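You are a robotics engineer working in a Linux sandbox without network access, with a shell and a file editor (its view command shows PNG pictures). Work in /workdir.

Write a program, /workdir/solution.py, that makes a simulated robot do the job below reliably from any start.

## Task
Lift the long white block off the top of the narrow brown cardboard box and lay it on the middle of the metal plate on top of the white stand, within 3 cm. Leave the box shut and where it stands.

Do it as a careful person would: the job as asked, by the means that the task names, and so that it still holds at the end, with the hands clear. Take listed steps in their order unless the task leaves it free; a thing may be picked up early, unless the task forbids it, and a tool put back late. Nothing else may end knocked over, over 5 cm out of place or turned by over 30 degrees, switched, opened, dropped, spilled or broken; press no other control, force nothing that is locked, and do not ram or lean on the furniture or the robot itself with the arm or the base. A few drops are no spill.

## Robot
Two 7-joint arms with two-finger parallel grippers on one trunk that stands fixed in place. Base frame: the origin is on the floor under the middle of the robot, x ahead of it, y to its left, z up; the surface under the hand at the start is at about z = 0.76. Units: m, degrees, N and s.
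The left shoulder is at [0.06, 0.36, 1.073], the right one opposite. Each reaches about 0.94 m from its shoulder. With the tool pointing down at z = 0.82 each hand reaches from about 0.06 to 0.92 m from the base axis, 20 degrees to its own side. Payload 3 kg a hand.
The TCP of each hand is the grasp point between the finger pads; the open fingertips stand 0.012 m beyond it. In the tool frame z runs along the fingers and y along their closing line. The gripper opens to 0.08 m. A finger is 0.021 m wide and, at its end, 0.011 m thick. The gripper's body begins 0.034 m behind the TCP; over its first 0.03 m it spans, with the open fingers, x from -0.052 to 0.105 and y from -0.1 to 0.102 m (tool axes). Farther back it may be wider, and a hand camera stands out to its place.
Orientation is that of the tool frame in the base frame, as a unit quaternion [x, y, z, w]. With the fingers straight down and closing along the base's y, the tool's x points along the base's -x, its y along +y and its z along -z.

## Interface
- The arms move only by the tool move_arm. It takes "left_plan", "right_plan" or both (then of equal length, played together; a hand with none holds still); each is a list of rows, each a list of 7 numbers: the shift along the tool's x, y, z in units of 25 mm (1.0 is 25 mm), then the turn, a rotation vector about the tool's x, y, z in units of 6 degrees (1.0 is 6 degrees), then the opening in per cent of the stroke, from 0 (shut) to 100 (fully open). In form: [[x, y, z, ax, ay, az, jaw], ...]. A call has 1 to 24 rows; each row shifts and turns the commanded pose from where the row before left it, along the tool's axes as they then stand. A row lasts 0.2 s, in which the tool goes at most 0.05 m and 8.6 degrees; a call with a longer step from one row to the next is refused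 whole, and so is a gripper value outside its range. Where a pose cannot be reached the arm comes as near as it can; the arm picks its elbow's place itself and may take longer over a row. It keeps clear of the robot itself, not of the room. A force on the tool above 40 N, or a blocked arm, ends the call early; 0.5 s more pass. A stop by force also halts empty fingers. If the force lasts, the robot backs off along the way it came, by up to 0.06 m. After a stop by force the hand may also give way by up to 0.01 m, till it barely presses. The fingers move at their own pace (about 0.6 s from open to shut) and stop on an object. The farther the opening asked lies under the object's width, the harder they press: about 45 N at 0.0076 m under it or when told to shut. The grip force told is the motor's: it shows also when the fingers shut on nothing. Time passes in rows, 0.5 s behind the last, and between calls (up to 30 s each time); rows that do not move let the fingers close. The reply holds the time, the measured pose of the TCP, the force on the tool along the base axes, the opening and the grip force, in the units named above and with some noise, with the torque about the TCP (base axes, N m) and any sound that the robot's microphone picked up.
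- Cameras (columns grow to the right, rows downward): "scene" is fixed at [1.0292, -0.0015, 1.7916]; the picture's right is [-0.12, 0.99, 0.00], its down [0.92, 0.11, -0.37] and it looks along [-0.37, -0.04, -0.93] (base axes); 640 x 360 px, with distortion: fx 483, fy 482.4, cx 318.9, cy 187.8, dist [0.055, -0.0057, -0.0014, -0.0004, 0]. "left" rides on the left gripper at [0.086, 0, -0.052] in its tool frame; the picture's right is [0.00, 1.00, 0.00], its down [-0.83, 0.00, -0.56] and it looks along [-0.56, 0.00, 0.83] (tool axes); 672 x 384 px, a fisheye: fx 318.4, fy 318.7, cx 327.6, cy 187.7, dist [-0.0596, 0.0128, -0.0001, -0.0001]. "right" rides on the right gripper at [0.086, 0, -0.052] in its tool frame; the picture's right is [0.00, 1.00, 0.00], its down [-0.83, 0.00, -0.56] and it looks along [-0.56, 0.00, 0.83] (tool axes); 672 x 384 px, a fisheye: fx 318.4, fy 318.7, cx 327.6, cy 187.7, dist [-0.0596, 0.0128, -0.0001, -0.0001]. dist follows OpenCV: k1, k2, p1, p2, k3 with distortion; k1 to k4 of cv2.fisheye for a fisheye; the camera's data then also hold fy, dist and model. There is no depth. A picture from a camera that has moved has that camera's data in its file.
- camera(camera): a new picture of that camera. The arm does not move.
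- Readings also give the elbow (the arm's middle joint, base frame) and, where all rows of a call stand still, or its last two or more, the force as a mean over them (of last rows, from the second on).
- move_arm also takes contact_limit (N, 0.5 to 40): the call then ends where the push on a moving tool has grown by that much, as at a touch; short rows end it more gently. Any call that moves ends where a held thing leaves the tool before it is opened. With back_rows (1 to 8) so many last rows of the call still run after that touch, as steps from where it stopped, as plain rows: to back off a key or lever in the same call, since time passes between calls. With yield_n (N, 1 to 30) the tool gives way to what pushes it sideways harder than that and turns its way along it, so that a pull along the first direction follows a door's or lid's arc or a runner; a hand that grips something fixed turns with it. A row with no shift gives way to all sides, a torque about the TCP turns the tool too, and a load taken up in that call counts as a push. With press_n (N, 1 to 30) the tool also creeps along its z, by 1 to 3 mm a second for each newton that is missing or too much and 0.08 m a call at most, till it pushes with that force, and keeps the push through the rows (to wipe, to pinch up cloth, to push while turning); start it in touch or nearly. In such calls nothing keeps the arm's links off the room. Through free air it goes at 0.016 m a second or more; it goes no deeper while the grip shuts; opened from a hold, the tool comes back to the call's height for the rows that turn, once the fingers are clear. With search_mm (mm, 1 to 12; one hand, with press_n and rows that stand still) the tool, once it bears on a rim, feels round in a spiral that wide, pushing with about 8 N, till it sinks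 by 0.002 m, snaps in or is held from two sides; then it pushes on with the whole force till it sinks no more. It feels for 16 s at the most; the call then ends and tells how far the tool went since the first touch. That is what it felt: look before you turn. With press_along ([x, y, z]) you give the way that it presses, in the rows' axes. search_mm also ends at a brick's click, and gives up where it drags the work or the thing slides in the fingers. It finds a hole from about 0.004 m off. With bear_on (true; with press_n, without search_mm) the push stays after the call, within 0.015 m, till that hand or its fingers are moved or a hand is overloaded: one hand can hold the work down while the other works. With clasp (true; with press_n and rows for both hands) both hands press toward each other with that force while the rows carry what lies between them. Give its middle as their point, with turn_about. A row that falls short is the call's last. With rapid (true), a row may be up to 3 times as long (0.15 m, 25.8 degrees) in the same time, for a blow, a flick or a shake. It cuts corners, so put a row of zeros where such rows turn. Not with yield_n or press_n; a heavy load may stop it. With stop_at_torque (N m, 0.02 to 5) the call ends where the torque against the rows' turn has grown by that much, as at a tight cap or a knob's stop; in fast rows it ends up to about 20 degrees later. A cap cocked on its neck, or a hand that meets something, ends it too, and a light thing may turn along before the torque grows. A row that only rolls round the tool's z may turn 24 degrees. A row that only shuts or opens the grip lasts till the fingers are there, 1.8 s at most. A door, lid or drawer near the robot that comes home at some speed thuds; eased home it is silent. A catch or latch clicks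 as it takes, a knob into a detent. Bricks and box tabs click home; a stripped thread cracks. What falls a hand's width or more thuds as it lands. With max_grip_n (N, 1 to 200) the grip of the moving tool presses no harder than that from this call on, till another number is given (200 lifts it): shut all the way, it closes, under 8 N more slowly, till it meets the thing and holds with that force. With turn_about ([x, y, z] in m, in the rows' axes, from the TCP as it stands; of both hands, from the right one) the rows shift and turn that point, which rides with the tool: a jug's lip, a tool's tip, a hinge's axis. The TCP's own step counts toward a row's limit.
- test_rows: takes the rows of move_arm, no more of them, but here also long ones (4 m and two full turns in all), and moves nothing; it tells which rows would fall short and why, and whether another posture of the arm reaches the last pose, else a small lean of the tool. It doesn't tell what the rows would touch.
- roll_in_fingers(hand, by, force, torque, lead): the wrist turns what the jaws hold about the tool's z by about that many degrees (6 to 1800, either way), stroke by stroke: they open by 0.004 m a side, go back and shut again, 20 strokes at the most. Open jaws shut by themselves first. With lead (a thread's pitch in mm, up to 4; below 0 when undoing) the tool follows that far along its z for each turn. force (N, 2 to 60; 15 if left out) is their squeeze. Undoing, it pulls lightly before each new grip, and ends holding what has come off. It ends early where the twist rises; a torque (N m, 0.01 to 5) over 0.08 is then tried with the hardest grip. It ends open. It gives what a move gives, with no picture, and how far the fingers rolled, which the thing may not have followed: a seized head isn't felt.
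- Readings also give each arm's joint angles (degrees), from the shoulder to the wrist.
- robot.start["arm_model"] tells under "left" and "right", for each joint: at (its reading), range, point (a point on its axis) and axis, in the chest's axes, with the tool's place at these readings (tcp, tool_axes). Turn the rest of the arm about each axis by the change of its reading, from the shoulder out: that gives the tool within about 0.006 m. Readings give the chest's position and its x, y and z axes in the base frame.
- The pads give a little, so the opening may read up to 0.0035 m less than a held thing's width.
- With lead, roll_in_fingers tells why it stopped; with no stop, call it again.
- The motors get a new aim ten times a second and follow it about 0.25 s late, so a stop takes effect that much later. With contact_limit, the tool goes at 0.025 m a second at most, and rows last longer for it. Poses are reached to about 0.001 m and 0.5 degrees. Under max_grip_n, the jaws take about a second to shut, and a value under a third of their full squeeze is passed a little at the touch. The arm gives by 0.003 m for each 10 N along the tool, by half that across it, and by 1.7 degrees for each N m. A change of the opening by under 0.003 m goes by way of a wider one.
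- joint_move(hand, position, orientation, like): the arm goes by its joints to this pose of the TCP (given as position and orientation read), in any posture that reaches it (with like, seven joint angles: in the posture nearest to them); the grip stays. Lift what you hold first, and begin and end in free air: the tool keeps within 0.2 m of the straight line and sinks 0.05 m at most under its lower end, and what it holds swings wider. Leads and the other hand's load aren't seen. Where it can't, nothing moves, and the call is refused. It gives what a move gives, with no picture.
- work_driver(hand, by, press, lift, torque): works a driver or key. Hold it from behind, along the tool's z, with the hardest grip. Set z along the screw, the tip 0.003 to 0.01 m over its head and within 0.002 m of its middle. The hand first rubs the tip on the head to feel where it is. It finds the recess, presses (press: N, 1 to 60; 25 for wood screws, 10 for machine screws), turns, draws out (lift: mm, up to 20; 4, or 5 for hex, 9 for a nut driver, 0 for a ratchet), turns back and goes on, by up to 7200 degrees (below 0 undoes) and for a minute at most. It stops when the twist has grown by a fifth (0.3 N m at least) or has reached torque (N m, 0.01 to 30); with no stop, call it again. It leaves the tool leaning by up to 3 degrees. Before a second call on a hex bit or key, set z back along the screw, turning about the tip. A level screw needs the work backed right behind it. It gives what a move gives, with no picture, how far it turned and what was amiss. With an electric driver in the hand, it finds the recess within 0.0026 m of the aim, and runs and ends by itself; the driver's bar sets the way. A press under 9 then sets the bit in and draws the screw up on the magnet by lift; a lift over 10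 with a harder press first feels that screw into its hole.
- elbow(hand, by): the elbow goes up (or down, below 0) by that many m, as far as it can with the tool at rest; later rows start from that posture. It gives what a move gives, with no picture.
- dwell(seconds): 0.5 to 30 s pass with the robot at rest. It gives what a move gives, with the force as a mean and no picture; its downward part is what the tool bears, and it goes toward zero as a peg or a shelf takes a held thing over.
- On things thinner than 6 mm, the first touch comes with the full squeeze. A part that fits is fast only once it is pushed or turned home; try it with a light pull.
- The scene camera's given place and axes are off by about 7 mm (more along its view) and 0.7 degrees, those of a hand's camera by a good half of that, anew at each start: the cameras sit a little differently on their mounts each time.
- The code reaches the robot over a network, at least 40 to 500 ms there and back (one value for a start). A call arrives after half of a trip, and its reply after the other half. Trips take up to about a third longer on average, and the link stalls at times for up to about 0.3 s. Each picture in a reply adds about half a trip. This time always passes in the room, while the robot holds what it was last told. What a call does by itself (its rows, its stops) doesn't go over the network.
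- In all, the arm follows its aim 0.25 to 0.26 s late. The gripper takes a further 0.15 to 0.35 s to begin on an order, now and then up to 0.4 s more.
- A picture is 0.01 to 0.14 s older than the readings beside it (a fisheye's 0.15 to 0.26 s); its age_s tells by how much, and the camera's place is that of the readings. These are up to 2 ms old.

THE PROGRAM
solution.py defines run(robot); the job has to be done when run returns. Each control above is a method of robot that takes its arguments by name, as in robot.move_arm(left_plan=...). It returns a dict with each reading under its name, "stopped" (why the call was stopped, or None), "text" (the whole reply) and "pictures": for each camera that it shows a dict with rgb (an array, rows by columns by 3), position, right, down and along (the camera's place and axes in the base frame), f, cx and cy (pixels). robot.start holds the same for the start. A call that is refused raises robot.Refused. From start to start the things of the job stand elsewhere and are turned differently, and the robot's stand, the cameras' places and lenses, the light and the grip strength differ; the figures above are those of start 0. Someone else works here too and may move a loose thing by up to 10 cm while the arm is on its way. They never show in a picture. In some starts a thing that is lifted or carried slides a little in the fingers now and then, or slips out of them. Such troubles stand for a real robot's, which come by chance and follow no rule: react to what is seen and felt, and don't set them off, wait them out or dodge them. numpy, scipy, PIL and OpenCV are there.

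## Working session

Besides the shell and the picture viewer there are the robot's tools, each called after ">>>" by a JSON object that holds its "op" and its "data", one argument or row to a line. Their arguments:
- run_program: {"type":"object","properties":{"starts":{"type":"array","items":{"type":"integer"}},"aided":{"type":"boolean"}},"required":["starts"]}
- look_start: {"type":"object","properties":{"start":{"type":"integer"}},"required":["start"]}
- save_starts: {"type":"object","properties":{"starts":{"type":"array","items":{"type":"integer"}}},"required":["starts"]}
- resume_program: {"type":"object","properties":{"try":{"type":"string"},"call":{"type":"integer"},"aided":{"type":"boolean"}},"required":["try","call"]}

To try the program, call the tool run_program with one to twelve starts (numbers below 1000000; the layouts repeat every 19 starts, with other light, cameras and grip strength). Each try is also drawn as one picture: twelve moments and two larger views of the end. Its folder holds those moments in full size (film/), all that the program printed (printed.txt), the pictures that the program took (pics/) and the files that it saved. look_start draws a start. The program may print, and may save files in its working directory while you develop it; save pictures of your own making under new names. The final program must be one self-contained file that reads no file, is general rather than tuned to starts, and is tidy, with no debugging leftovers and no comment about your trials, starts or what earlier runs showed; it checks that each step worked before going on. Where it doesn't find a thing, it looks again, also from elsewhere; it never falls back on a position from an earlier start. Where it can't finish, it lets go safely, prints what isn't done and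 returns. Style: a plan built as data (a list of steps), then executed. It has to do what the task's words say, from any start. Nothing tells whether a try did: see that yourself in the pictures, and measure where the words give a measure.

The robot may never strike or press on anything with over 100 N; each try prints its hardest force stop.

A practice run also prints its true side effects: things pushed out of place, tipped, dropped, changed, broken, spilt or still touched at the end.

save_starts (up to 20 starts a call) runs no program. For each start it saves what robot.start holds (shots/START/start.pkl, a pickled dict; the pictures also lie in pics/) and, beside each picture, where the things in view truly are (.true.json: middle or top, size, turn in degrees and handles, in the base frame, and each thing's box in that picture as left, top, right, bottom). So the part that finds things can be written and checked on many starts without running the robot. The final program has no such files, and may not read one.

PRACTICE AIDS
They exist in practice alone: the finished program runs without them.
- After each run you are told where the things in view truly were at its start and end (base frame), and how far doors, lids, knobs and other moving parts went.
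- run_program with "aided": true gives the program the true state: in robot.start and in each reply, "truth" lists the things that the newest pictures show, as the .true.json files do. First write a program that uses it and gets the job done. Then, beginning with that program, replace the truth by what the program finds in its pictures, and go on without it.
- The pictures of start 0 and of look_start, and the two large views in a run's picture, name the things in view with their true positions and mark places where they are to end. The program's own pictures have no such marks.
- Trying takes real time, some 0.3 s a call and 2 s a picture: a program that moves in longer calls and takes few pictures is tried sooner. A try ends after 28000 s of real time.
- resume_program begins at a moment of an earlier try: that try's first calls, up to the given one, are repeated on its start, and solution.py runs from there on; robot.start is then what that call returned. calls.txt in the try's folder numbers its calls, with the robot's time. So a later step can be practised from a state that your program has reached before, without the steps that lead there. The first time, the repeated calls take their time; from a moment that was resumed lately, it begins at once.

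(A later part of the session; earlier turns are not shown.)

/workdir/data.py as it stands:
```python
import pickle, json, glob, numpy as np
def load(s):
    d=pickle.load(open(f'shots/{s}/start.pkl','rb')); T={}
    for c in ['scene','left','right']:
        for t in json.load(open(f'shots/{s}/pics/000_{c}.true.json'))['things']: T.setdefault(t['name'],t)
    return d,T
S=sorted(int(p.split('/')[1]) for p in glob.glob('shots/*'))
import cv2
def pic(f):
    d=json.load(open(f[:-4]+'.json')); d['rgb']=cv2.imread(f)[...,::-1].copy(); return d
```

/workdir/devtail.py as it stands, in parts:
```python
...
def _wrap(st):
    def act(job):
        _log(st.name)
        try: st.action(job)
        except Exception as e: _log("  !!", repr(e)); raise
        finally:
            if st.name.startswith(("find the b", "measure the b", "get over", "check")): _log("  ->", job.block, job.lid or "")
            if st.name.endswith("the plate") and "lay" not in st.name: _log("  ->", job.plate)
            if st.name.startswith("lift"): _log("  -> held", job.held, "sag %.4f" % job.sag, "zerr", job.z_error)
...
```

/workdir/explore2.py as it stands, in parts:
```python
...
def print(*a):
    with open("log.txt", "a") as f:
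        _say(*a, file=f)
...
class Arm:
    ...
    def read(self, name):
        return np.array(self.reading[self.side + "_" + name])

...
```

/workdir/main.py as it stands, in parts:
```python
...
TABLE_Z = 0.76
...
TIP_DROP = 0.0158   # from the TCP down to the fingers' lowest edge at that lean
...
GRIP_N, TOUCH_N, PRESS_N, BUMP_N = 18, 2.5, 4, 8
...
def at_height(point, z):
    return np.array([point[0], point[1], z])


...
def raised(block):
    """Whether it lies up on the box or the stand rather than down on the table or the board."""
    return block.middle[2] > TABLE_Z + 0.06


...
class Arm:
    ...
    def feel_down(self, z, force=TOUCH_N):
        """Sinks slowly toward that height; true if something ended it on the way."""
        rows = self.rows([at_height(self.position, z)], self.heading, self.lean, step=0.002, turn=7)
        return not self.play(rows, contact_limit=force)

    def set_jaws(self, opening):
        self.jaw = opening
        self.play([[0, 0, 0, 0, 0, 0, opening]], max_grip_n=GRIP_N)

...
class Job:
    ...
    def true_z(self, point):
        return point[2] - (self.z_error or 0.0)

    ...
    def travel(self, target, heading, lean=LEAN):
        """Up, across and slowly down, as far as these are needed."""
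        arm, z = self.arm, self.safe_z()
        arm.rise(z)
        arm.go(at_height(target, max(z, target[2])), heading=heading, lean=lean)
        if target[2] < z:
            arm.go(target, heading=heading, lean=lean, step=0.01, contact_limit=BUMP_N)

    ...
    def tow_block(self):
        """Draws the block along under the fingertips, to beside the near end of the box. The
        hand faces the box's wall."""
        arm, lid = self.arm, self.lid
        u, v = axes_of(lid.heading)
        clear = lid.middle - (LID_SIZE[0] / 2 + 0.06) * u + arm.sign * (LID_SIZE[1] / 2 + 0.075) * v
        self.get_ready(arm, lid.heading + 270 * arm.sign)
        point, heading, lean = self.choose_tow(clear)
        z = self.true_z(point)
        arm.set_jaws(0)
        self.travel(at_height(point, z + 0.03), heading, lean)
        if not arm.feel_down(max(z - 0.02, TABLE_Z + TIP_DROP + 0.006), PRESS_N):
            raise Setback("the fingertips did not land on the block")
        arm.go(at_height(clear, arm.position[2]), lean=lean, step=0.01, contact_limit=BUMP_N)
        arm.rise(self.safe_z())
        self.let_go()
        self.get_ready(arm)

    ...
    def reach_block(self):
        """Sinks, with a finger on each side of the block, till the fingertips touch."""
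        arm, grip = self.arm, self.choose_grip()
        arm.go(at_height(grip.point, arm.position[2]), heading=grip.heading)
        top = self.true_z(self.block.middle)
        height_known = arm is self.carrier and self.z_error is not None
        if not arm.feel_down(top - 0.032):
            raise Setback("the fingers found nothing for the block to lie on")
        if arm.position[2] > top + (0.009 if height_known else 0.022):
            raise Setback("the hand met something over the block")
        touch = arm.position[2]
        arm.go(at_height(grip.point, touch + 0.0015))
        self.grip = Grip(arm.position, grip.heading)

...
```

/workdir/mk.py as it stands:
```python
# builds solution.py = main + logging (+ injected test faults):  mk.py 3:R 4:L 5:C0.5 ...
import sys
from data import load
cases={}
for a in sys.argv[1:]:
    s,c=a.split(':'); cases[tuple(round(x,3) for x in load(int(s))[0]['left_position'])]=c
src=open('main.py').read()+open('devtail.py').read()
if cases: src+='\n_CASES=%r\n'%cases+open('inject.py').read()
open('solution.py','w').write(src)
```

View /workdir/runs/038_start7/film.png

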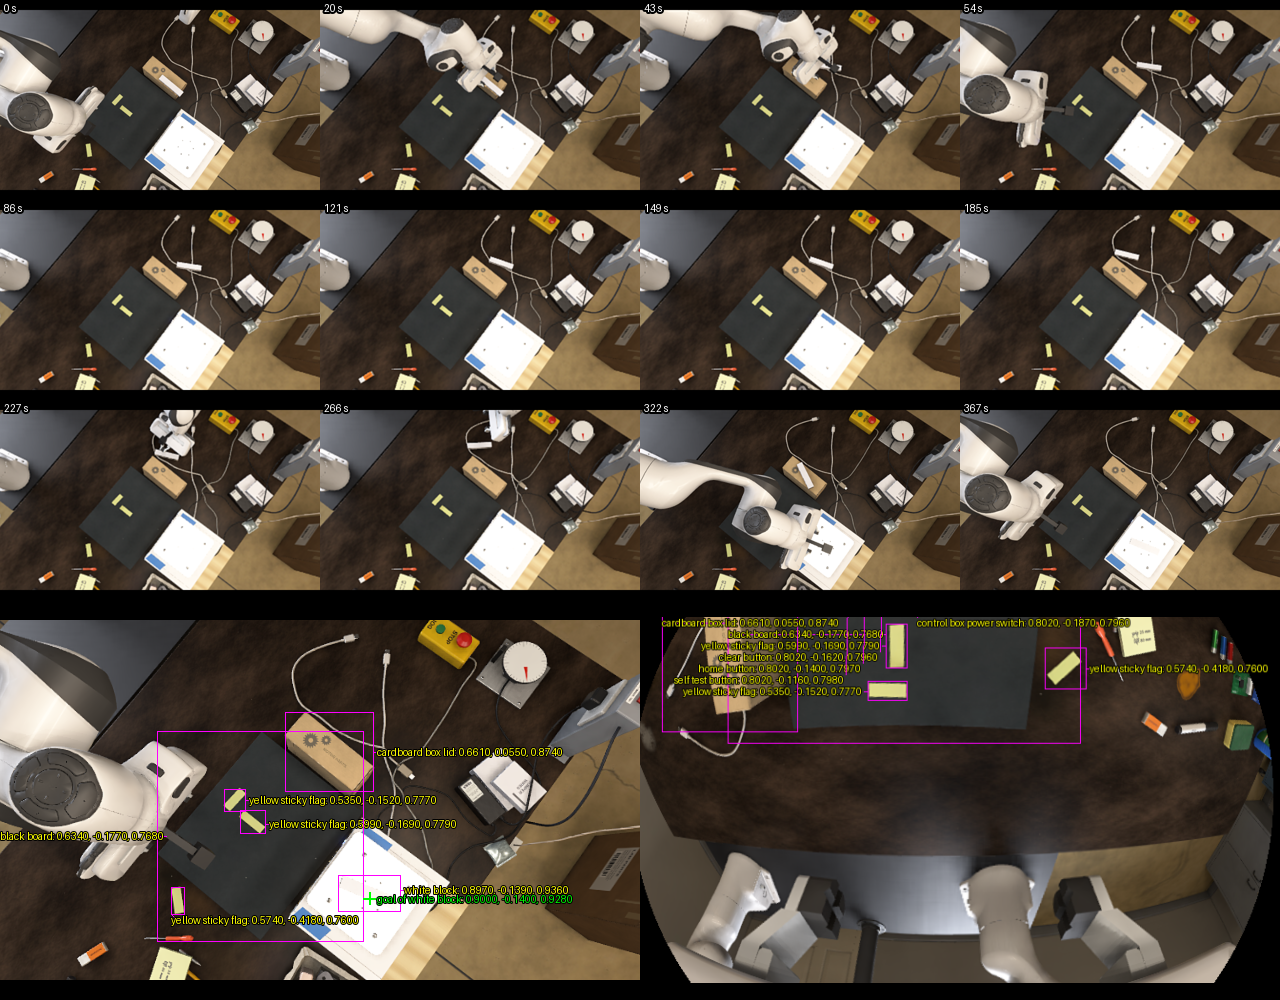

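```bash
cd /workdir; python3 - <<'E'
s=open('main.py').read()
def rep(a,b,n=1):
    global s
    assert s.count(a)==n,(s.count(a),a)
    s=s.replace(a,b)
rep('''        z = self.true_z(point)
        arm.set_jaws(0)
        self.travel(at_height(point, z + 0.03), heading, lean)
        if not arm.feel_down(max(z - 0.02, TABLE_Z + TIP_DROP + 0.006), PRESS_N):
''','''        arm.set_jaws(0)
        self.travel(at_height(point, self.true_z(point) + 0.03), heading, lean)
        if not arm.feel_down(TABLE_Z + TIP_DROP + 0.006, PRESS_N):
''')
rep("if not arm.feel_down(top - 0.032):","if not arm.feel_down(top - 0.032 if raised(self.block) else TABLE_Z):")
open('main.py','w').write(s)
s=open('devtail.py').read()
s=s.replace('"get over", "check")','"get over", "check", "choose a hand", "make room")')
open('devtail.py','w').write(s)
E
python3 mk.py 11:R5 30:C0.4 0:R6 2:R3 13:L12 15:L25 22:C0.3 24:C0.45
```

```text
(no output)
```

>>> {"op": "run_program", "data": {
  "starts": [11,30,0,2,13,15,22,24],
  "aided": true
}}

```text
start 11: the program ran to its end; ended at 227 s after 120 calls; force stops 0; side effects: none; picture: runs/039_start11/film.png
truly, at the start (base frame, m): white block middle [0.634, 0.188, 0.883]; mounting plate top [0.9, 0.01, 0.928], turned -90.0 degrees; cardboard box lid middle [0.661, 0.205, 0.874], turned to -0.0 degrees (shut 0.0, open 150.0); cardboard box middle [0.657, 0.205, 0.816], turned -93.0 degrees; yellow sticky flag middle [0.574, -0.268, 0.76], turned 138.0 degrees; flat usb plug middle [0.516, 0.506, 0.764], turned -5.0 degrees; yellow sticky flag middle [0.535, -0.002, 0.777], turned 85.0 degrees; yellow sticky flag middle [0.599, -0.019, 0.779], turned 178.0 degrees; usb lead middle [0.666, 0.354, 0.764]
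truly, at the end (base frame, m): white block middle [0.899, 0.009, 0.94]; mounting plate top [0.9, 0.01, 0.928], turned -90.0 degrees; cardboard box lid middle [0.661, 0.205, 0.874], turned to -0.0 degrees (shut 0.0, open 150.0); cardboard box middle [0.657, 0.205, 0.816], turned -93.0 degrees; usb lead middle [0.666, 0.354, 0.764]; data lead middle [0.767, 0.293, 0.766]; eraser middle [0.5, -0.47, 0.766], turned -110.0 degrees; yellow sticky flag middle [0.535, -0.002, 0.777], turned 85.0 degrees
truly, parts that move: cardboard box lid turns from 0 (shut) to 150 (open) degrees: -0 at the start, -0 to -0 on the way, -0 at the end; self test button slides from 0 (shut) to 2 (open) mm: -0 at the start, -0 to -0 on the way, -0 at the end; home button slides from 0 (shut) to 2 (open) mm: -0 at the start, -0 to -0 on the way, -0 at the end; clear button slides from 0 (shut) to 2 (open) mm: -0 at the start, -0 to -0 on the way, -0 at the end; control box power switch turns from -9 (shut) to 9 (open) degrees: 9 at the start, 9 to 9 on the way, 9 at the end
Could not carry the block: test release R5.
Could not lay the block on the plate: this arm has only brought it back to the box.
The block lies 0.4 cm from the plate's middle.
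Done.

start 30: the program ran to its end; ended at 668 s after 322 calls; force stops 0; side effects: none; picture: runs/039_start30/film.png
truly, at the start (base frame, m): white block middle [0.634, 0.188, 0.883]; mounting plate top [0.9, 0.01, 0.928], turned -90.0 degrees; cardboard box lid middle [0.661, 0.205, 0.874], turned to -0.0 degrees (shut 0.0, open 150.0); yellow sticky flag middle [0.574, -0.268, 0.76], turned 138.0 degrees; yellow sticky flag middle [0.599, -0.019, 0.779], turned 178.0 degrees; cardboard box middle [0.657, 0.205, 0.816], turned -93.0 degrees; small screwdriver middle [0.613, -0.344, 0.767], turned -53.0 degrees; yellow sticky flag middle [0.535, -0.002, 0.777], turned 85.0 degrees; black board middle [0.634, -0.026, 0.768], turned -92.0 degrees; flat usb plug middle [0.516, 0.506, 0.764], turned -5.0 degrees; usb lead middle [0.666, 0.354, 0.764]; driver bit middle [0.679, -0.348, 0.763], turned -88.0 degrees
truly, at the end (base frame, m): white block middle [0.901, 0.009, 0.936]; mounting plate top [0.9, 0.01, 0.928], turned -90.0 degrees; yellow sticky flag middle [0.574, -0.268, 0.76], turned 138.0 degrees; small screwdriver middle [0.613, -0.344, 0.767], turned -53.0 degrees; yellow jar lid middle [0.761, -0.444, 0.844], turned -90.0 degrees; driver bit middle [0.679, -0.348, 0.763], turned -88.0 degrees; sticky note pad middle [0.66, -0.389, 0.769], turned -70.0 degrees; yellow sticky flag middle [0.599, -0.019, 0.779], turned 178.0 degrees; yellow pencil middle [0.714, -0.376, 0.764], turned -92.0 degrees; yellow sticky flag middle [0.535, -0.002, 0.777], turned 85.0 degrees; black board middle [0.634, -0.026, 0.768], turned -92.0 degrees; flat usb plug middle [0.516, 0.506, 0.764], turned -5.0 degrees
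truly, parts that move: cardboard box lid turns from 0 (shut) to 150 (open) degrees: -0 at the start, -0 to -0 on the way, -0 at the end; self test button slides from 0 (shut) to 2 (open) mm: -0 at the start, -0 to -0 on the way, -0 at the end; home button slides from 0 (shut) to 2 (open) mm: -0 at the start, -0 to -0 on the way, -0 at the end; clear button slides from 0 (shut) to 2 (open) mm: -0 at the start, -0 to -0 on the way, -0 at the end; control box power switch turns from -9 (shut) to 9 (open) degrees: 9 at the start, 9 to 9 on the way, 9 at the end
Could not carry the block: test release C0.4.
Could not grip the block: the fingers shut on no block.
Could not grip the block: the fingers shut on no block.
Could not grip the block: the fingers shut on no block.
Could not grip the block: the fingers shut on no block.
Could not grip the block: the fingers shut on no block.
Could not grip the block: the fingers shut on no block.
Could not grip the block: the fingers shut on no block.
Could not measure the block: the block isn't where it seemed to be.
Could not measure the block: the block isn't where it seemed to be.
Could not find the block: the block isn't seen.
Could not grip the block: the fingers shut on no block.
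Could not grip the block: the fingers shut on no block.
The block lies 0.6 cm from the plate's middle.
Done.

start 0: the program ran to its end; ended at 145 s after 77 calls; force stops 0; side effects: none; picture: runs/039_start0/film.png
truly, at the start (base frame, m): white block middle [0.705, 0.092, 0.883]; mounting plate top [0.9, -0.09, 0.928], turned -90.0 degrees; cardboard box lid middle [0.661, 0.105, 0.874], turned to -0.0 degrees (shut 0.0, open 150.0); yellow sticky flag middle [0.535, -0.102, 0.777], turned 85.0 degrees; yellow sticky flag middle [0.599, -0.119, 0.779], turned 178.0 degrees; black board middle [0.634, -0.127, 0.768], turned -92.0 degrees; cardboard box middle [0.657, 0.105, 0.816], turned -93.0 degrees
truly, at the end (base frame, m): white block middle [0.894, -0.09, 0.936]; mounting plate top [0.9, -0.09, 0.928], turned -90.0 degrees; yellow sticky flag middle [0.599, -0.119, 0.779], turned 178.0 degrees; yellow sticky flag middle [0.535, -0.102, 0.777], turned 85.0 degrees; black board middle [0.634, -0.127, 0.768], turned -92.0 degrees; yellow sticky flag middle [0.574, -0.368, 0.76], turned 138.0 degrees; small screwdriver middle [0.613, -0.444, 0.767], turned -53.0 degrees; control box power switch middle [0.802, -0.137, 0.796], turned to 9.0 degrees (shut -9.0, open 9.0); clear button middle [0.802, -0.112, 0.796], slid to -0.0 (shut 0.0, open 0.002)
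truly, parts that move: cardboard box lid turns from 0 (shut) to 150 (open) degrees: -0 at the start, -0 to -0 on the way, -0 at the end; control box power switch turns from -9 (shut) to 9 (open) degrees: 9 at the start, 9 to 9 on the way, 9 at the end; self test button slides from 0 (shut) to 2 (open) mm: -0 at the start, -0 to -0 on the way, -0 at the end; home button slides from 0 (shut) to 2 (open) mm: -0 at the start, -0 to -0 on the way, -0 at the end; clear button slides from 0 (shut) to 2 (open) mm: -0 at the start, -0 to -0 on the way, -0 at the end
Could not carry the block: test release R6.
The block lies 0.7 cm from the plate's middle.
Done.

start 2: the program ran to its end; ended at 158 s after 80 calls; force stops 0; side effects: none; picture: runs/039_start2/film.png
truly, at the start (base frame, m): white block middle [0.618, 0.079, 0.883]; mounting plate top [0.9, -0.14, 0.928], turned -90.0 degrees; cardboard box lid middle [0.661, 0.055, 0.874], turned to -0.0 degrees (shut 0.0, open 150.0); flat usb plug middle [0.516, 0.356, 0.764], turned -5.0 degrees; cardboard box middle [0.657, 0.055, 0.816], turned -93.0 degrees; usb lead middle [0.666, 0.204, 0.764]; data plug middle [0.612, 0.356, 0.764], turned 30.0 degrees; yellow sticky flag middle [0.599, -0.169, 0.779], turned 178.0 degrees; yellow sticky flag middle [0.535, -0.152, 0.777], turned 85.0 degrees
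truly, at the end (base frame, m): white block middle [0.899, -0.134, 0.94]; mounting plate top [0.9, -0.14, 0.928], turned -90.0 degrees; yellow sticky flag middle [0.599, -0.169, 0.779], turned 178.0 degrees; yellow sticky flag middle [0.535, -0.152, 0.777], turned 85.0 degrees; black board middle [0.634, -0.176, 0.768], turned -92.0 degrees; cardboard box lid middle [0.661, 0.055, 0.874], turned to -0.0 degrees (shut 0.0, open 150.0); yellow sticky flag middle [0.574, -0.418, 0.76], turned 138.0 degrees; control box power switch middle [0.802, -0.186, 0.796], turned to 9.0 degrees (shut -9.0, open 9.0); clear button middle [0.802, -0.162, 0.796], slid to -0.0 (shut 0.0, open 0.002); home button middle [0.802, -0.14, 0.797], slid to -0.0 (shut 0.0, open 0.002); self test button middle [0.802, -0.116, 0.798], slid to -0.0 (shut 0.0, open 0.002)
truly, parts that move: cardboard box lid turns from 0 (shut) to 150 (open) degrees: -0 at the start, -0 to -0 on the way, -0 at the end; self test button slides from 0 (shut) to 2 (open) mm: -0 at the start, -0 to -0 on the way, -0 at the end; home button slides from 0 (shut) to 2 (open) mm: -0 at the start, -0 to -0 on the way, -0 at the end; clear button slides from 0 (shut) to 2 (open) mm: -0 at the start, -0 to -0 on the way, -0 at the end; control box power switch turns from -9 (shut) to 9 (open) degrees: 9 at the start, 9 to 9 on the way, 9 at the end
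Could not carry the block: test release R3.
The block lies 0.7 cm from the plate's middle.
Done.

start 13: the program ran to its end; ended at 442 s after 214 calls; force stops 0; side effects: none; picture: runs/039_start13/film.png
truly, at the start (base frame, m): white block middle [0.649, 0.174, 0.883]; mounting plate top [0.9, -0.04, 0.928], turned -90.0 degrees; cardboard box lid middle [0.661, 0.155, 0.874], turned to -0.0 degrees (shut 0.0, open 150.0); yellow sticky flag middle [0.599, -0.069, 0.779], turned 178.0 degrees; yellow sticky flag middle [0.535, -0.052, 0.777], turned 85.0 degrees; black board middle [0.634, -0.077, 0.768], turned -92.0 degrees; flat usb plug middle [0.516, 0.456, 0.764], turned -5.0 degrees; cardboard box middle [0.657, 0.155, 0.816], turned -93.0 degrees; yellow sticky flag middle [0.574, -0.318, 0.76], turned 138.0 degrees; usb lead middle [0.666, 0.304, 0.764]; data plug middle [0.612, 0.455, 0.764], turned 30.0 degrees; small screwdriver middle [0.613, -0.394, 0.767], turned -53.0 degrees
truly, at the end (base frame, m): white block middle [0.894, -0.041, 0.936]; mounting plate top [0.9, -0.04, 0.928], turned -90.0 degrees; yellow sticky flag middle [0.574, -0.318, 0.76], turned 138.0 degrees; yellow sticky flag middle [0.599, -0.069, 0.779], turned 178.0 degrees; small screwdriver middle [0.613, -0.394, 0.767], turned -53.0 degrees; yellow sticky flag middle [0.535, -0.052, 0.777], turned 85.0 degrees; black board middle [0.634, -0.077, 0.768], turned -92.0 degrees; driver bit middle [0.679, -0.399, 0.763], turned -88.0 degrees; yellow jar lid middle [0.761, -0.494, 0.844], turned -90.0 degrees; sticky note pad middle [0.66, -0.439, 0.769], turned -70.0 degrees; flat usb plug middle [0.516, 0.456, 0.764], turned -4.0 degrees
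truly, parts that move: cardboard box lid turns from 0 (shut) to 150 (open) degrees: -0 at the start, -0 to -0 on the way, -0 at the end; home button slides from 0 (shut) to 2 (open) mm: -0 at the start, -0 to -0 on the way, -0 at the end; clear button slides from 0 (shut) to 2 (open) mm: -0 at the start, -0 to -0 on the way, -0 at the end; control box power switch turns from -9 (shut) to 9 (open) degrees: 9 at the start, 9 to 9 on the way, 9 at the end; self test button slides from 0 (shut) to 2 (open) mm: -0 at the start, -0 to -0 on the way, -0 at the end; jog button slides from 0 (shut) to 3 (open) mm: -0 at the start, -0 to -0 on the way, -0 at the end; red stop knob slides from 0 (shut) to 7 (open) mm: 0 at the start, 0 to 0 on the way, 0 at the end
Could not carry the block: test release L12.
Could not get over the block: the hand can't get at the block where it lies.
Could not find the block: the hand did not get high enough.
Could not reach the block: the fingers found nothing for the block to lie on.
Could not reach the block: the hand can't get at the block where it lies.
Could not find the block: the hand did not get high enough.
Could not reach the block: the hand can't get at the block where it lies.
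Could not lay the block on the plate: this arm has only brought it back to the box.
The block lies 0.1 cm from the plate's middle.
Done.

start 15: the program ran to its end; ended at 272 s after 144 calls; force stops 0; side effects: white block was dropped, not set down; picture: runs/039_start15/film.png
truly, at the start (base frame, m): white block middle [0.717, 0.059, 0.883]; mounting plate top [0.95, -0.14, 0.928], turned -90.0 degrees; cardboard box lid middle [0.711, 0.055, 0.874], turned to -0.0 degrees (shut 0.0, open 150.0); yellow sticky flag middle [0.585, -0.152, 0.777], turned 85.0 degrees; yellow sticky flag middle [0.649, -0.169, 0.779], turned 178.0 degrees; black board middle [0.684, -0.176, 0.768], turned -92.0 degrees; cardboard box middle [0.707, 0.055, 0.816], turned -93.0 degrees; usb lead middle [0.716, 0.204, 0.764]; data plug middle [0.662, 0.356, 0.764], turned 30.0 degrees
truly, at the end (base frame, m): white block middle [0.946, -0.139, 0.936]; mounting plate top [0.95, -0.14, 0.928], turned -90.0 degrees; yellow sticky flag middle [0.585, -0.152, 0.777], turned 85.0 degrees; yellow sticky flag middle [0.649, -0.169, 0.779], turned 178.0 degrees; black board middle [0.684, -0.176, 0.768], turned -92.0 degrees; cardboard box lid middle [0.711, 0.055, 0.874], turned to -0.0 degrees (shut 0.0, open 150.0); yellow sticky flag middle [0.624, -0.418, 0.76], turned 138.0 degrees
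truly, parts that move: cardboard box lid turns from 0 (shut) to 150 (open) degrees: -0 at the start, -0 to -0 on the way, -0 at the end; self test button slides from 0 (shut) to 2 (open) mm: -0 at the start, -0 to -0 on the way, -0 at the end; home button slides from 0 (shut) to 2 (open) mm: -0 at the start, -0 to -0 on the way, -0 at the end; clear button slides from 0 (shut) to 2 (open) mm: -0 at the start, -0 to -0 on the way, -0 at the end; control box power switch turns from -9 (shut) to 9 (open) degrees: 9 at the start, 9 to 9 on the way, 9 at the end; jog button slides from 0 (shut) to 3 (open) mm: -0 at the start, -0 to -0 on the way, -0 at the end; red stop knob slides from 0 (shut) to 7 (open) mm: 0 at the start, 0 to 0 on the way, 0 at the end
Could not carry the block: test release L25.
Could not lift the block: the block slipped out.
Could not lay the block on the plate: this arm has only brought it back to the box.
The block lies 0.2 cm from the plate's middle.
Done.

start 22: the program ran to its end; ended at 175 s after 101 calls; force stops 0; side effects: none; picture: runs/039_start22/film.png
truly, at the start (base frame, m): white block middle [0.711, 0.048, 0.883]; mounting plate top [0.95, -0.14, 0.928], turned -90.0 degrees; cardboard box lid middle [0.711, 0.055, 0.874], turned to -0.0 degrees (shut 0.0, open 150.0); cardboard box middle [0.707, 0.055, 0.816], turned -93.0 degrees; yellow sticky flag middle [0.585, -0.152, 0.777], turned 85.0 degrees; yellow sticky flag middle [0.649, -0.169, 0.779], turned 178.0 degrees; usb lead middle [0.716, 0.204, 0.764]; black board middle [0.684, -0.176, 0.768], turned -92.0 degrees; yellow sticky flag middle [0.624, -0.418, 0.76], turned 138.0 degrees; flat usb plug middle [0.566, 0.356, 0.764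], turned -5.0 degrees; data plug middle [0.662, 0.356, 0.764], turned 30.0 degrees; small screwdriver middle [0.663, -0.494, 0.767], turned -53.0 degrees; data lead middle [0.817, 0.143, 0.766]
truly, at the end (base frame, m): white block middle [0.95, -0.137, 0.936]; mounting plate top [0.95, -0.14, 0.928], turned -90.0 degrees; yellow sticky flag middle [0.585, -0.152, 0.777], turned 85.0 degrees; yellow sticky flag middle [0.649, -0.169, 0.779], turned 178.0 degrees; black board middle [0.684, -0.177, 0.768], turned -92.0 degrees; cardboard box lid middle [0.711, 0.055, 0.874], turned to -0.0 degrees (shut 0.0, open 150.0); yellow sticky flag middle [0.624, -0.418, 0.76], turned 138.0 degrees
truly, parts that move: cardboard box lid turns from 0 (shut) to 150 (open) degrees: -0 at the start, -0 to -0 on the way, -0 at the end; home button slides from 0 (shut) to 2 (open) mm: -0 at the start, -0 to -0 on the way, -0 at the end; clear button slides from 0 (shut) to 2 (open) mm: -0 at the start, -0 to -0 on the way, -0 at the end; control box power switch turns from -9 (shut) to 9 (open) degrees: 9 at the start, 9 to 9 on the way, 9 at the end; self test button slides from 0 (shut) to 2 (open) mm: -0 at the start, -0 to -0 on the way, -0 at the end
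Could not lift the block: stopped in row 5 (right hand): the held thing left the tool; the commanded pose is now the measured one.
Could not carry the block: test release C0.3.
The block lies 0.6 cm from the plate's middle.
Done.

start 24: the program ran to its end; ended at 211 s after 83 calls; force stops 0; side effects: none; picture: runs/039_start24/film.png
truly, at the start (base frame, m): white block middle [0.674, 0.002, 0.883]; mounting plate top [0.9, -0.19, 0.928], turned -90.0 degrees; cardboard box lid middle [0.661, 0.005, 0.874], turned to -0.0 degrees (shut 0.0, open 150.0); data plug middle [0.612, 0.306, 0.764], turned 30.0 degrees; usb lead middle [0.666, 0.154, 0.764]; jog button middle [0.68, 0.42, 0.803], slid to -0.0 (shut 0.0, open 0.003); red stop knob middle [0.742, 0.42, 0.819], slid to 0.0 (shut 0.0, open 0.007); flat usb plug middle [0.516, 0.306, 0.764], turned -5.0 degrees; cardboard box middle [0.657, 0.005, 0.816], turned -93.0 degrees; jog pendant middle [0.71, 0.42, 0.78], turned -90.0 degrees; data lead middle [0.767, 0.093, 0.766]; yellow sticky flag middle [0.599, -0.219, 0.779], turned 178.0 degrees; yellow sticky flag middle [0.574, -0.468, 0.76], turned 138.0 degrees; yellow sticky flag middle [0.535, -0.202, 0.777], turned 85.0 degrees; black board middle [0.634, -0.226, 0.768], turned -92.0 degrees; small screwdriver middle [0.613, -0.544, 0.767], turned -53.0 degrees
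truly, at the end (base frame, m): white block middle [0.894, -0.193, 0.936]; mounting plate top [0.9, -0.19, 0.928], turned -90.0 degrees; yellow sticky flag middle [0.599, -0.219, 0.779], turned 178.0 degrees; yellow sticky flag middle [0.535, -0.202, 0.777], turned 85.0 degrees; cardboard box lid middle [0.661, 0.005, 0.874], turned to -0.0 degrees (shut 0.0, open 150.0); black board middle [0.634, -0.227, 0.768], turned -92.0 degrees; control box power switch middle [0.802, -0.236, 0.796], turned to 9.0 degrees (shut -9.0, open 9.0); clear button middle [0.802, -0.212, 0.796], slid to -0.0 (shut 0.0, open 0.002); home button middle [0.802, -0.19, 0.797], slid to -0.0 (shut 0.0, open 0.002); cardboard box middle [0.657, 0.005, 0.816], turned -93.0 degrees; self test button middle [0.802, -0.166, 0.798], slid to -0.0 (shut 0.0, open 0.002)
truly, parts that move: cardboard box lid turns from 0 (shut) to 150 (open) degrees: -0 at the start, -0 to -0 on the way, -0 at the end; jog button slides from 0 (shut) to 3 (open) mm: -0 at the start, -0 to -0 on the way, -0 at the end; red stop knob slides from 0 (shut) to 7 (open) mm: 0 at the start, 0 to 0 on the way, 0 at the end; control box power switch turns from -9 (shut) to 9 (open) degrees: 9 at the start, 9 to 9 on the way, 9 at the end; self test button slides from 0 (shut) to 2 (open) mm: -0 at the start, -0 to -0 on the way, -0 at the end; home button slides from 0 (shut) to 2 (open) mm: -0 at the start, -0 to -0 on the way, -0 at the end; clear button slides from 0 (shut) to 2 (open) mm: -0 at the start, -0 to -0 on the way, -0 at the end
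Could not carry the block: test release C0.45.
The block lies 0.4 cm from the plate's middle.
Done.
```

```bash
cd /workdir; awk '/INJECT/{f=1} f' runs/039_start15/log.txt | grep -v "camera {" | cut -c1-190 | awk '/^get over/{f=1} f' | head -120
```

```text
get over the block
   mv 134.7 l [0.5483, 0.1674, 1.0023] 0.0547 0.0  [([0.572, 0.169, 0.768], 0.776)]
   mv 142.0 l [0.5463, 0.1679, 0.8448] 0.0547 0.0  [([0.572, 0.169, 0.768], 0.776)]
  -> Seen(middle=array([0.5774, 0.1698, 0.7859]), heading=0.9077115654945374, size=(0.117, 0.02468297430520161), score=22) Seen(middle=array([0.711 , 0.0545, 0.8756]), heading=-3.0, size=(0.
reach the block
   mv 143.5 l [0.5775, 0.1695, 0.8447] 0.0547 0.0  [([0.572, 0.169, 0.768], 0.776)]
   mv 149.0 l [0.5776, 0.1688, 0.7963] 0.0547 0.0  [([0.572, 0.169, 0.768], 0.776)]
   mv 151.8 l [0.5776, 0.1691, 0.7799] 0.0547 0.1 stopped in row 10 (left hand): the force on the tool changed by as much as  [([0.572, 0.169, 0.768], 0.776)]
   mv 152.7 l [0.5766, 0.1689, 0.7809] 0.0547 0.0  [([0.572, 0.169, 0.768], 0.776)]
grip the block
   mv 155.4 l [0.5764, 0.1698, 0.7812] 0.0176 12.9  [([0.572, 0.17, 0.769], 0.779)]
lift the block
   mv 158.9 l [0.5762, 0.1708, 0.9714] 0.0023 12.4  [([0.574, 0.171, 0.956], 0.973)]
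  !! Setback('the block slipped out')
  -> held [0.0136 0.    ] sag 0.0040 zerr -0.001278236563267865
find the block
   dwell {'seconds': 0.5} [([0.574, 0.171, 0.957], 0.976)]
   mv 161.6 l [0.5763, 0.1708, 0.9713] 0.0543 0.0  [([0.56, 0.169, 0.768], 0.776)]
   mv 163.2 l [0.5765, 0.1703, 1.0029] 0.0543 0.2  [([0.56, 0.169, 0.768], 0.776)]
   mv 164.8 l [0.529, 0.1884, 1.0853] 0.0543 0.0  [([0.56, 0.169, 0.768], 0.776)]
  -> Seen(middle=array([0.565 , 0.1669, 0.7922]), heading=174.71014404296875, size=(0.117, 0.024499633796143592), score=20) Seen(middle=array([0.711 , 0.0545, 0.8756]), heading=-3.0, size=(0
measure the block
   mv 166.5 l [0.5172, 0.1852, 1.0147] 0.0543 0.0  [([0.56, 0.169, 0.768], 0.776)]
   mv 169.8 l [0.6724, 0.082, 1.1209] 0.0543 0.1  [([0.56, 0.169, 0.768], 0.776)]
  -> Seen(middle=array([0.5647, 0.1672, 0.7903]), heading=174.71681213378906, size=(0.117, 0.024634529074969706), score=23) Seen(middle=array([0.711 , 0.0545, 0.8756]), heading=-3.0, size=(0
choose a hand for it
  -> Seen(middle=array([0.5647, 0.1672, 0.7903]), heading=174.71681213378906, size=(0.117, 0.024634529074969706), score=23) Seen(middle=array([0.711 , 0.0545, 0.8756]), heading=-3.0, size=(0
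make room to grip it
  -> Seen(middle=array([0.5647, 0.1672, 0.7903]), heading=174.71681213378906, size=(0.117, 0.024634529074969706), score=23) Seen(middle=array([0.711 , 0.0545, 0.8756]), heading=-3.0, size=(0
get over the block
   mv 173.8 l [0.5361, 0.1686, 1.0036] 0.0543 0.0  [([0.56, 0.169, 0.768], 0.776)]
   mv 180.8 l [0.5385, 0.1692, 0.8457] 0.0543 0.0  [([0.56, 0.169, 0.768], 0.776)]
  -> Seen(middle=array([0.5648, 0.1689, 0.7861]), heading=174.54014587402344, size=(0.117, 0.024463278621742652), score=20) Seen(middle=array([0.711 , 0.0545, 0.8756]), heading=-3.0, size=(0
reach the block
   mv 182.3 l [0.5648, 0.1696, 0.8459] 0.0543 0.0  [([0.56, 0.169, 0.768], 0.776)]
   mv 187.9 l [0.5651, 0.1685, 0.7977] 0.0543 0.0  [([0.56, 0.169, 0.768], 0.776)]
   mv 191.3 l [0.5645, 0.1688, 0.7758] 0.0543 0.0 stopped in row 13 (left hand): the force on the tool changed by as much as  [([0.56, 0.169, 0.768], 0.776)]
   mv 192.2 l [0.5656, 0.1685, 0.7769] 0.0543 0.0  [([0.56, 0.169, 0.768], 0.776)]
grip the block
   mv 194.7 l [0.5656, 0.1685, 0.7772] 0.0197 15.0  [([0.56, 0.169, 0.769], 0.778)]
lift the block
   mv 197.4 l [0.5638, 0.1681, 0.9716] 0.0182 16.0  [([0.558, 0.169, 0.963], 0.974)]
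  -> held [-0.0007  0.0007] sag 0.0014 zerr -0.001278236563267865
carry the block
   mv 200.3 l [0.7126, 0.054, 0.9707] 0.0182 16.2  [([0.707, 0.056, 0.962], 0.973)]
lay the block on the plate
   mv 205.8 l [0.713, 0.0542, 0.9235] 0.0182 16.1  [([0.708, 0.057, 0.915], 0.926)]
   mv 210.1 l [0.713, 0.0541, 0.8917] 0.0179 16.9 stopped in row 18 (left hand): the force on the tool changed by as much as  [([0.708, 0.057, 0.884], 0.894)]
   mv 211.4 l [0.713, 0.0543, 0.8916] 0.0537 0.1  [([0.708, 0.057, 0.883], 0.891)]
   mv 212.9 l [0.7142, 0.0549, 0.9305] 0.0537 0.2  [([0.708, 0.057, 0.883], 0.891)]
  !! Setback('this arm has only brought it back to the box')
choose an arm
   mv 214.0 l [0.714, 0.0545, 1.004] 0.0537 0.1  [([0.708, 0.057, 0.883], 0.891)]
   mv 216.4 l [0.558, 0.2402, 1.1524] 0.0537 0.1  [([0.708, 0.057, 0.883], 0.891)]
   mv 218.5 l [0.421, 0.4594, 1.2007] 0.0537 0.1  [([0.708, 0.057, 0.883], 0.891)]
   mv 221.4 r [0.5599, -0.2412, 1.1498] 0.0545 0.1  [([0.708, 0.057, 0.883], 0.891)]
measure the plate
   mv 224.1 r [0.8822, -0.1562, 1.066] 0.0545 0.1  [([0.708, 0.057, 0.883], 0.891)]
  -> Seen(middle=array([ 0.945 , -0.1389,  0.9237]), heading=-0.0975918341472037, size=(0.18, 0.18), score=9.287383167820934)
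find the block
  -> Seen(middle=array([0.6997, 0.0517, 0.925 ]), heading=155.31170654296875, size=(0.117, 0.024562325720891256), score=13) Seen(middle=array([0.711 , 0.0545, 0.8756]), heading=-3.0, size=(0
measure the block
   mv 228.2 r [0.6585, 0.0231, 1.0102] 0.0545 0.0  [([0.708, 0.057, 0.883], 0.891)]
  -> Seen(middle=array([0.7063, 0.0572, 0.892 ]), heading=154.996826171875, size=(0.117, 0.024553262365861517), score=14) Seen(middle=array([0.711 , 0.0545, 0.8756]), heading=-3.0, size=(0.1
choose a hand for it
  -> Seen(middle=array([0.7063, 0.0572, 0.892 ]), heading=154.996826171875, size=(0.117, 0.024553262365861517), score=14) Seen(middle=array([0.711 , 0.0545, 0.8756]), heading=-3.0, size=(0.1
make room to grip it
  -> Seen(middle=array([0.7063, 0.0572, 0.892 ]), heading=154.996826171875, size=(0.117, 0.024553262365861517), score=14) Seen(middle=array([0.711 , 0.0545, 0.8756]), heading=-3.0, size=(0.1
get over the block
   mv 231.5 r [0.6811, 0.0694, 1.0062] 0.0545 0.0  [([0.708, 0.057, 0.883], 0.891)]
   mv 235.3 r [0.681, 0.07, 0.9471] 0.0545 0.1  [([0.708, 0.057, 0.883], 0.891)]
  -> Seen(middle=array([0.7077, 0.058 , 0.8907]), heading=155.15589904785156, size=(0.117, 0.024880847398504834), score=11) Seen(middle=array([0.711 , 0.0545, 0.8756]), heading=-3.0, size=(0
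reach the block
   mv 237.0 r [0.6947, 0.063, 0.9463] 0.0545 0.0  [([0.708, 0.057, 0.883], 0.891)]
   mv 242.5 r [0.6934, 0.0646, 0.9011] 0.0545 0.1  [([0.708, 0.057, 0.883], 0.891)]
   mv 244.6 r [0.6928, 0.0637, 0.8909] 0.0545 0.0 stopped in row 7 (right hand): the force on the tool changed by as much as  [([0.708, 0.057, 0.883], 0.891)]
   mv 245.5 r [0.6953, 0.0642, 0.892] 0.0545 0.1  [([0.708, 0.057, 0.883], 0.891)]
grip the block
   mv 248.2 r [0.6954, 0.0651, 0.8925] 0.019 14.9  [([0.708, 0.059, 0.884], 0.894)]
lift the block
   mv 249.9 r [0.6956, 0.0645, 0.9747] 0.0177 16.1  [([0.708, 0.059, 0.966], 0.977)]
  -> held [0.012  0.0005] sag 0.0015 zerr -0.001278236563267865
carry the block
   mv 253.7 r [0.9345, -0.1432, 0.9736] 0.018 15.2  [([0.948, -0.14, 0.965], 0.976)]
lay the block on the plate
   mv 257.8 r [0.9325, -0.1428, 0.945] 0.0176 16.6 stopped in row 17 (right hand): the force on the tool changed by as much as [([0.946, -0.14, 0.937], 0.947)]
   mv 259.1 r [0.9325, -0.1428, 0.9449] 0.0549 0.0  [([0.946, -0.139, 0.936], 0.944)]
   mv 260.4 r [0.9328, -0.1427, 0.9847] 0.0549 0.0  [([0.946, -0.139, 0.936], 0.944)]
check where it lies
   mv 262.1 r [0.9327, -0.1427, 1.0057] 0.0798 0.0  [([0.946, -0.139, 0.936], 0.944)]
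   mv 263.6 r [0.8853, -0.2799, 1.0526] 0.0798 0.0  [([0.946, -0.139, 0.936], 0.944)]
  -> Seen(middle=array([ 0.9456, -0.1374,  0.9397]), heading=12.0, size=(0.117, 0.024), score=0.7805617451667786) Seen(middle=array([0.711 , 0.0545, 0.8756]), heading=-3.0, size=(0.196, 0.07
withdraw
   mv 270.6 r [0.5629, -0.2385, 1.1522] 0.0798 0.0  [([0.946, -0.139, 0.936], 0.944)]
   mv 271.5 r [0.5609, -0.2402, 1.1513] 0.0798 0.0  [([0.946, -0.139, 0.936], 0.944)]
```

```bash
cd /workdir; python3 - <<'E'
import glob,re,collections
c=collections.Counter()
for f in glob.glob('runs/*/log.txt'):
    for l in open(f):
        m=re.match(r'\s+mv \S+ [lr] \[.*?\] (\S+) (\S+)',l)
        if m and float(m.group(1))<0.009: c[round(float(m.group(1))*1000,1)]+=1
print(sorted(c.items()))
E
awk '/INJECT/{f=1} f' runs/039_start30/log.txt | grep -v "camera {" | cut -c1-170 | head -64
```

```text
[(0.0, 284), (0.1, 105), (0.2, 38), (0.3, 1), (0.7, 2), (0.8, 2), (0.9, 2), (1.0, 1), (2.3, 1), (4.4, 2), (5.1, 1), (8.9, 1)]
INJECT C0.4 [0.731  0.1155 0.976 ]
   mv 31.8 r [0.7316, 0.1168, 0.9772] 0.0185 14.4  [([0.75, 0.12, 0.968], 0.978)]
   mv 32.8 r [0.7318, 0.1158, 0.9764] 0.048 0.1  [([0.747, 0.12, 0.814], 0.851)]
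   mv 34.8 r [0.7318, 0.1158, 0.9765] 0.0 0.0  [([0.74, 0.12, 0.785], 0.793)]
find the block
   dwell {'seconds': 0.5} [([0.74, 0.12, 0.785], 0.793)]
   mv 37.2 r [0.7319, 0.1158, 0.9765] 0.0543 0.0  [([0.74, 0.12, 0.785], 0.793)]
   mv 38.2 r [0.7318, 0.1169, 1.0081] 0.0543 0.1  [([0.74, 0.12, 0.785], 0.793)]
   mv 39.5 r [0.6904, 0.0868, 1.0892] 0.0543 0.0  [([0.74, 0.12, 0.785], 0.793)]
   mv 46.6 r [0.8704, -0.1386, 1.0575] 0.0543 0.1  [([0.74, 0.12, 0.785], 0.793)]
  -> Seen(middle=array([0.7351, 0.1058, 0.8031]), heading=0.5034302473068237, size=(0.117, 0.0253933814085674), score=4) 
measure the block
   mv 55.8 r [0.694, 0.0761, 1.0188] 0.0543 0.0  [([0.74, 0.12, 0.785], 0.793)]
  -> Seen(middle=array([ 0.9158, -0.0618,  0.9505]), heading=0.0, size=(0.117, 0.016), score=0.5981014966964722) 
choose a hand for it
  -> Seen(middle=array([ 0.9158, -0.0618,  0.9505]), heading=0.0, size=(0.117, 0.016), score=0.5981014966964722) 
make room to grip it
  -> Seen(middle=array([ 0.9158, -0.0618,  0.9505]), heading=0.0, size=(0.117, 0.016), score=0.5981014966964722) 
get over the block
   mv 60.7 r [0.8881, -0.0597, 1.0076] 0.0543 0.1  [([0.74, 0.12, 0.785], 0.793)]
   mv 61.4 r [0.8875, -0.0619, 1.0053] 0.0543 0.0  [([0.74, 0.12, 0.785], 0.793)]
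  -> Seen(middle=array([ 0.9158, -0.0618,  0.9505]), heading=0.0, size=(0.117, 0.016), score=0.5981014966964722) 
reach the block
   mv 70.8 r [0.8917, -0.0618, 1.0053] 0.0543 0.1  [([0.74, 0.12, 0.785], 0.793)]
   mv 76.2 r [0.8905, -0.0621, 0.959] 0.0543 0.0  [([0.74, 0.12, 0.785], 0.793)]
   mv 78.9 r [0.8905, -0.0618, 0.9438] 0.0543 0.0 stopped in row 11 (right hand): the force on the tool changed by as much as [([0.74, 0.12, 0.785], 0.793)]
   mv 79.7 r [0.8911, -0.062, 0.9441] 0.0543 0.0  [([0.74, 0.12, 0.785], 0.793)]
grip the block
   mv 81.8 r [0.8912, -0.0618, 0.9451] 0.0002 1.5  [([0.74, 0.12, 0.785], 0.793)]
   mv 83.0 r [0.8912, -0.0618, 0.9451] 0.0545 0.1  [([0.74, 0.12, 0.785], 0.793)]
  !! Setback('the fingers shut on no block')
find the block
  -> Seen(middle=array([0.7351, 0.1058, 0.8031]), heading=0.5034302473068237, size=(0.117, 0.0253933814085674), score=5) 
measure the block
   mv 84.2 r [0.892, -0.0613, 1.0087] 0.0545 0.0  [([0.74, 0.12, 0.785], 0.793)]
   mv 86.2 r [0.6925, 0.0772, 1.0201] 0.0545 0.1  [([0.74, 0.12, 0.785], 0.793)]
  -> Seen(middle=array([ 0.9168, -0.0608,  0.9505]), heading=0.0, size=(0.117, 0.016), score=0.6272267699241638) 
choose a hand for it
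  -> Seen(middle=array([ 0.9168, -0.0608,  0.9505]), heading=0.0, size=(0.117, 0.016), score=0.6272267699241638) 
make room to grip it
  -> Seen(middle=array([ 0.9168, -0.0608,  0.9505]), heading=0.0, size=(0.117, 0.016), score=0.6272267699241638) 
get over the block
   mv 92.2 r [0.8897, -0.0607, 1.008] 0.0545 0.0  [([0.74, 0.12, 0.785], 0.793)]
   mv 93.7 r [0.8894, -0.0612, 1.0038] 0.0545 0.1  [([0.74, 0.12, 0.785], 0.793)]
  -> Seen(middle=array([ 0.9168, -0.0608,  0.9505]), heading=0.0, size=(0.117, 0.016), score=0.6272267699241638) 
reach the block
   mv 103.6 r [0.8921, -0.0609, 1.0051] 0.0545 0.0  [([0.74, 0.12, 0.785], 0.793)]
   mv 109.0 r [0.8925, -0.0601, 0.9557] 0.0545 0.0  [([0.74, 0.12, 0.785], 0.793)]
   mv 111.2 r [0.8924, -0.0597, 0.9436] 0.0545 0.1 stopped in row 9 (right hand): the force on the tool changed by as much as  [([0.74, 0.12, 0.785], 0.793)]
   mv 112.0 r [0.8929, -0.0615, 0.9448] 0.0543 0.0  [([0.74, 0.12, 0.785], 0.793)]
grip the block
   mv 114.2 r [0.8931, -0.0614, 0.9453] 0.0 16.5  [([0.74, 0.12, 0.785], 0.793)]
   mv 115.5 r [0.8931, -0.0614, 0.9453] 0.0542 0.1  [([0.74, 0.12, 0.785], 0.793)]
  !! Setback('the fingers shut on no block')
find the block
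  -> Seen(middle=array([0.7351, 0.1058, 0.8031]), heading=0.5034302473068237, size=(0.117, 0.0253933814085674), score=5) 
measure the block
   mv 116.7 r [0.8935, -0.0617, 1.0088] 0.0542 0.0  [([0.74, 0.12, 0.785], 0.793)]
   mv 118.7 r [0.695, 0.0784, 1.0198] 0.0542 0.1  [([0.74, 0.12, 0.785], 0.793)]
  -> Seen(middle=array([ 0.9178, -0.0608,  0.9505]), heading=0.0, size=(0.117, 0.016), score=0.6100021004676819) 
choose a hand for it
  -> Seen(middle=array([ 0.9178, -0.0608,  0.9505]), heading=0.0, size=(0.117, 0.016), score=0.6100021004676819) 
make room to grip it
  -> Seen(middle=array([ 0.9178, -0.0608,  0.9505]), heading=0.0, size=(0.117, 0.016), score=0.6100021004676819) 
```

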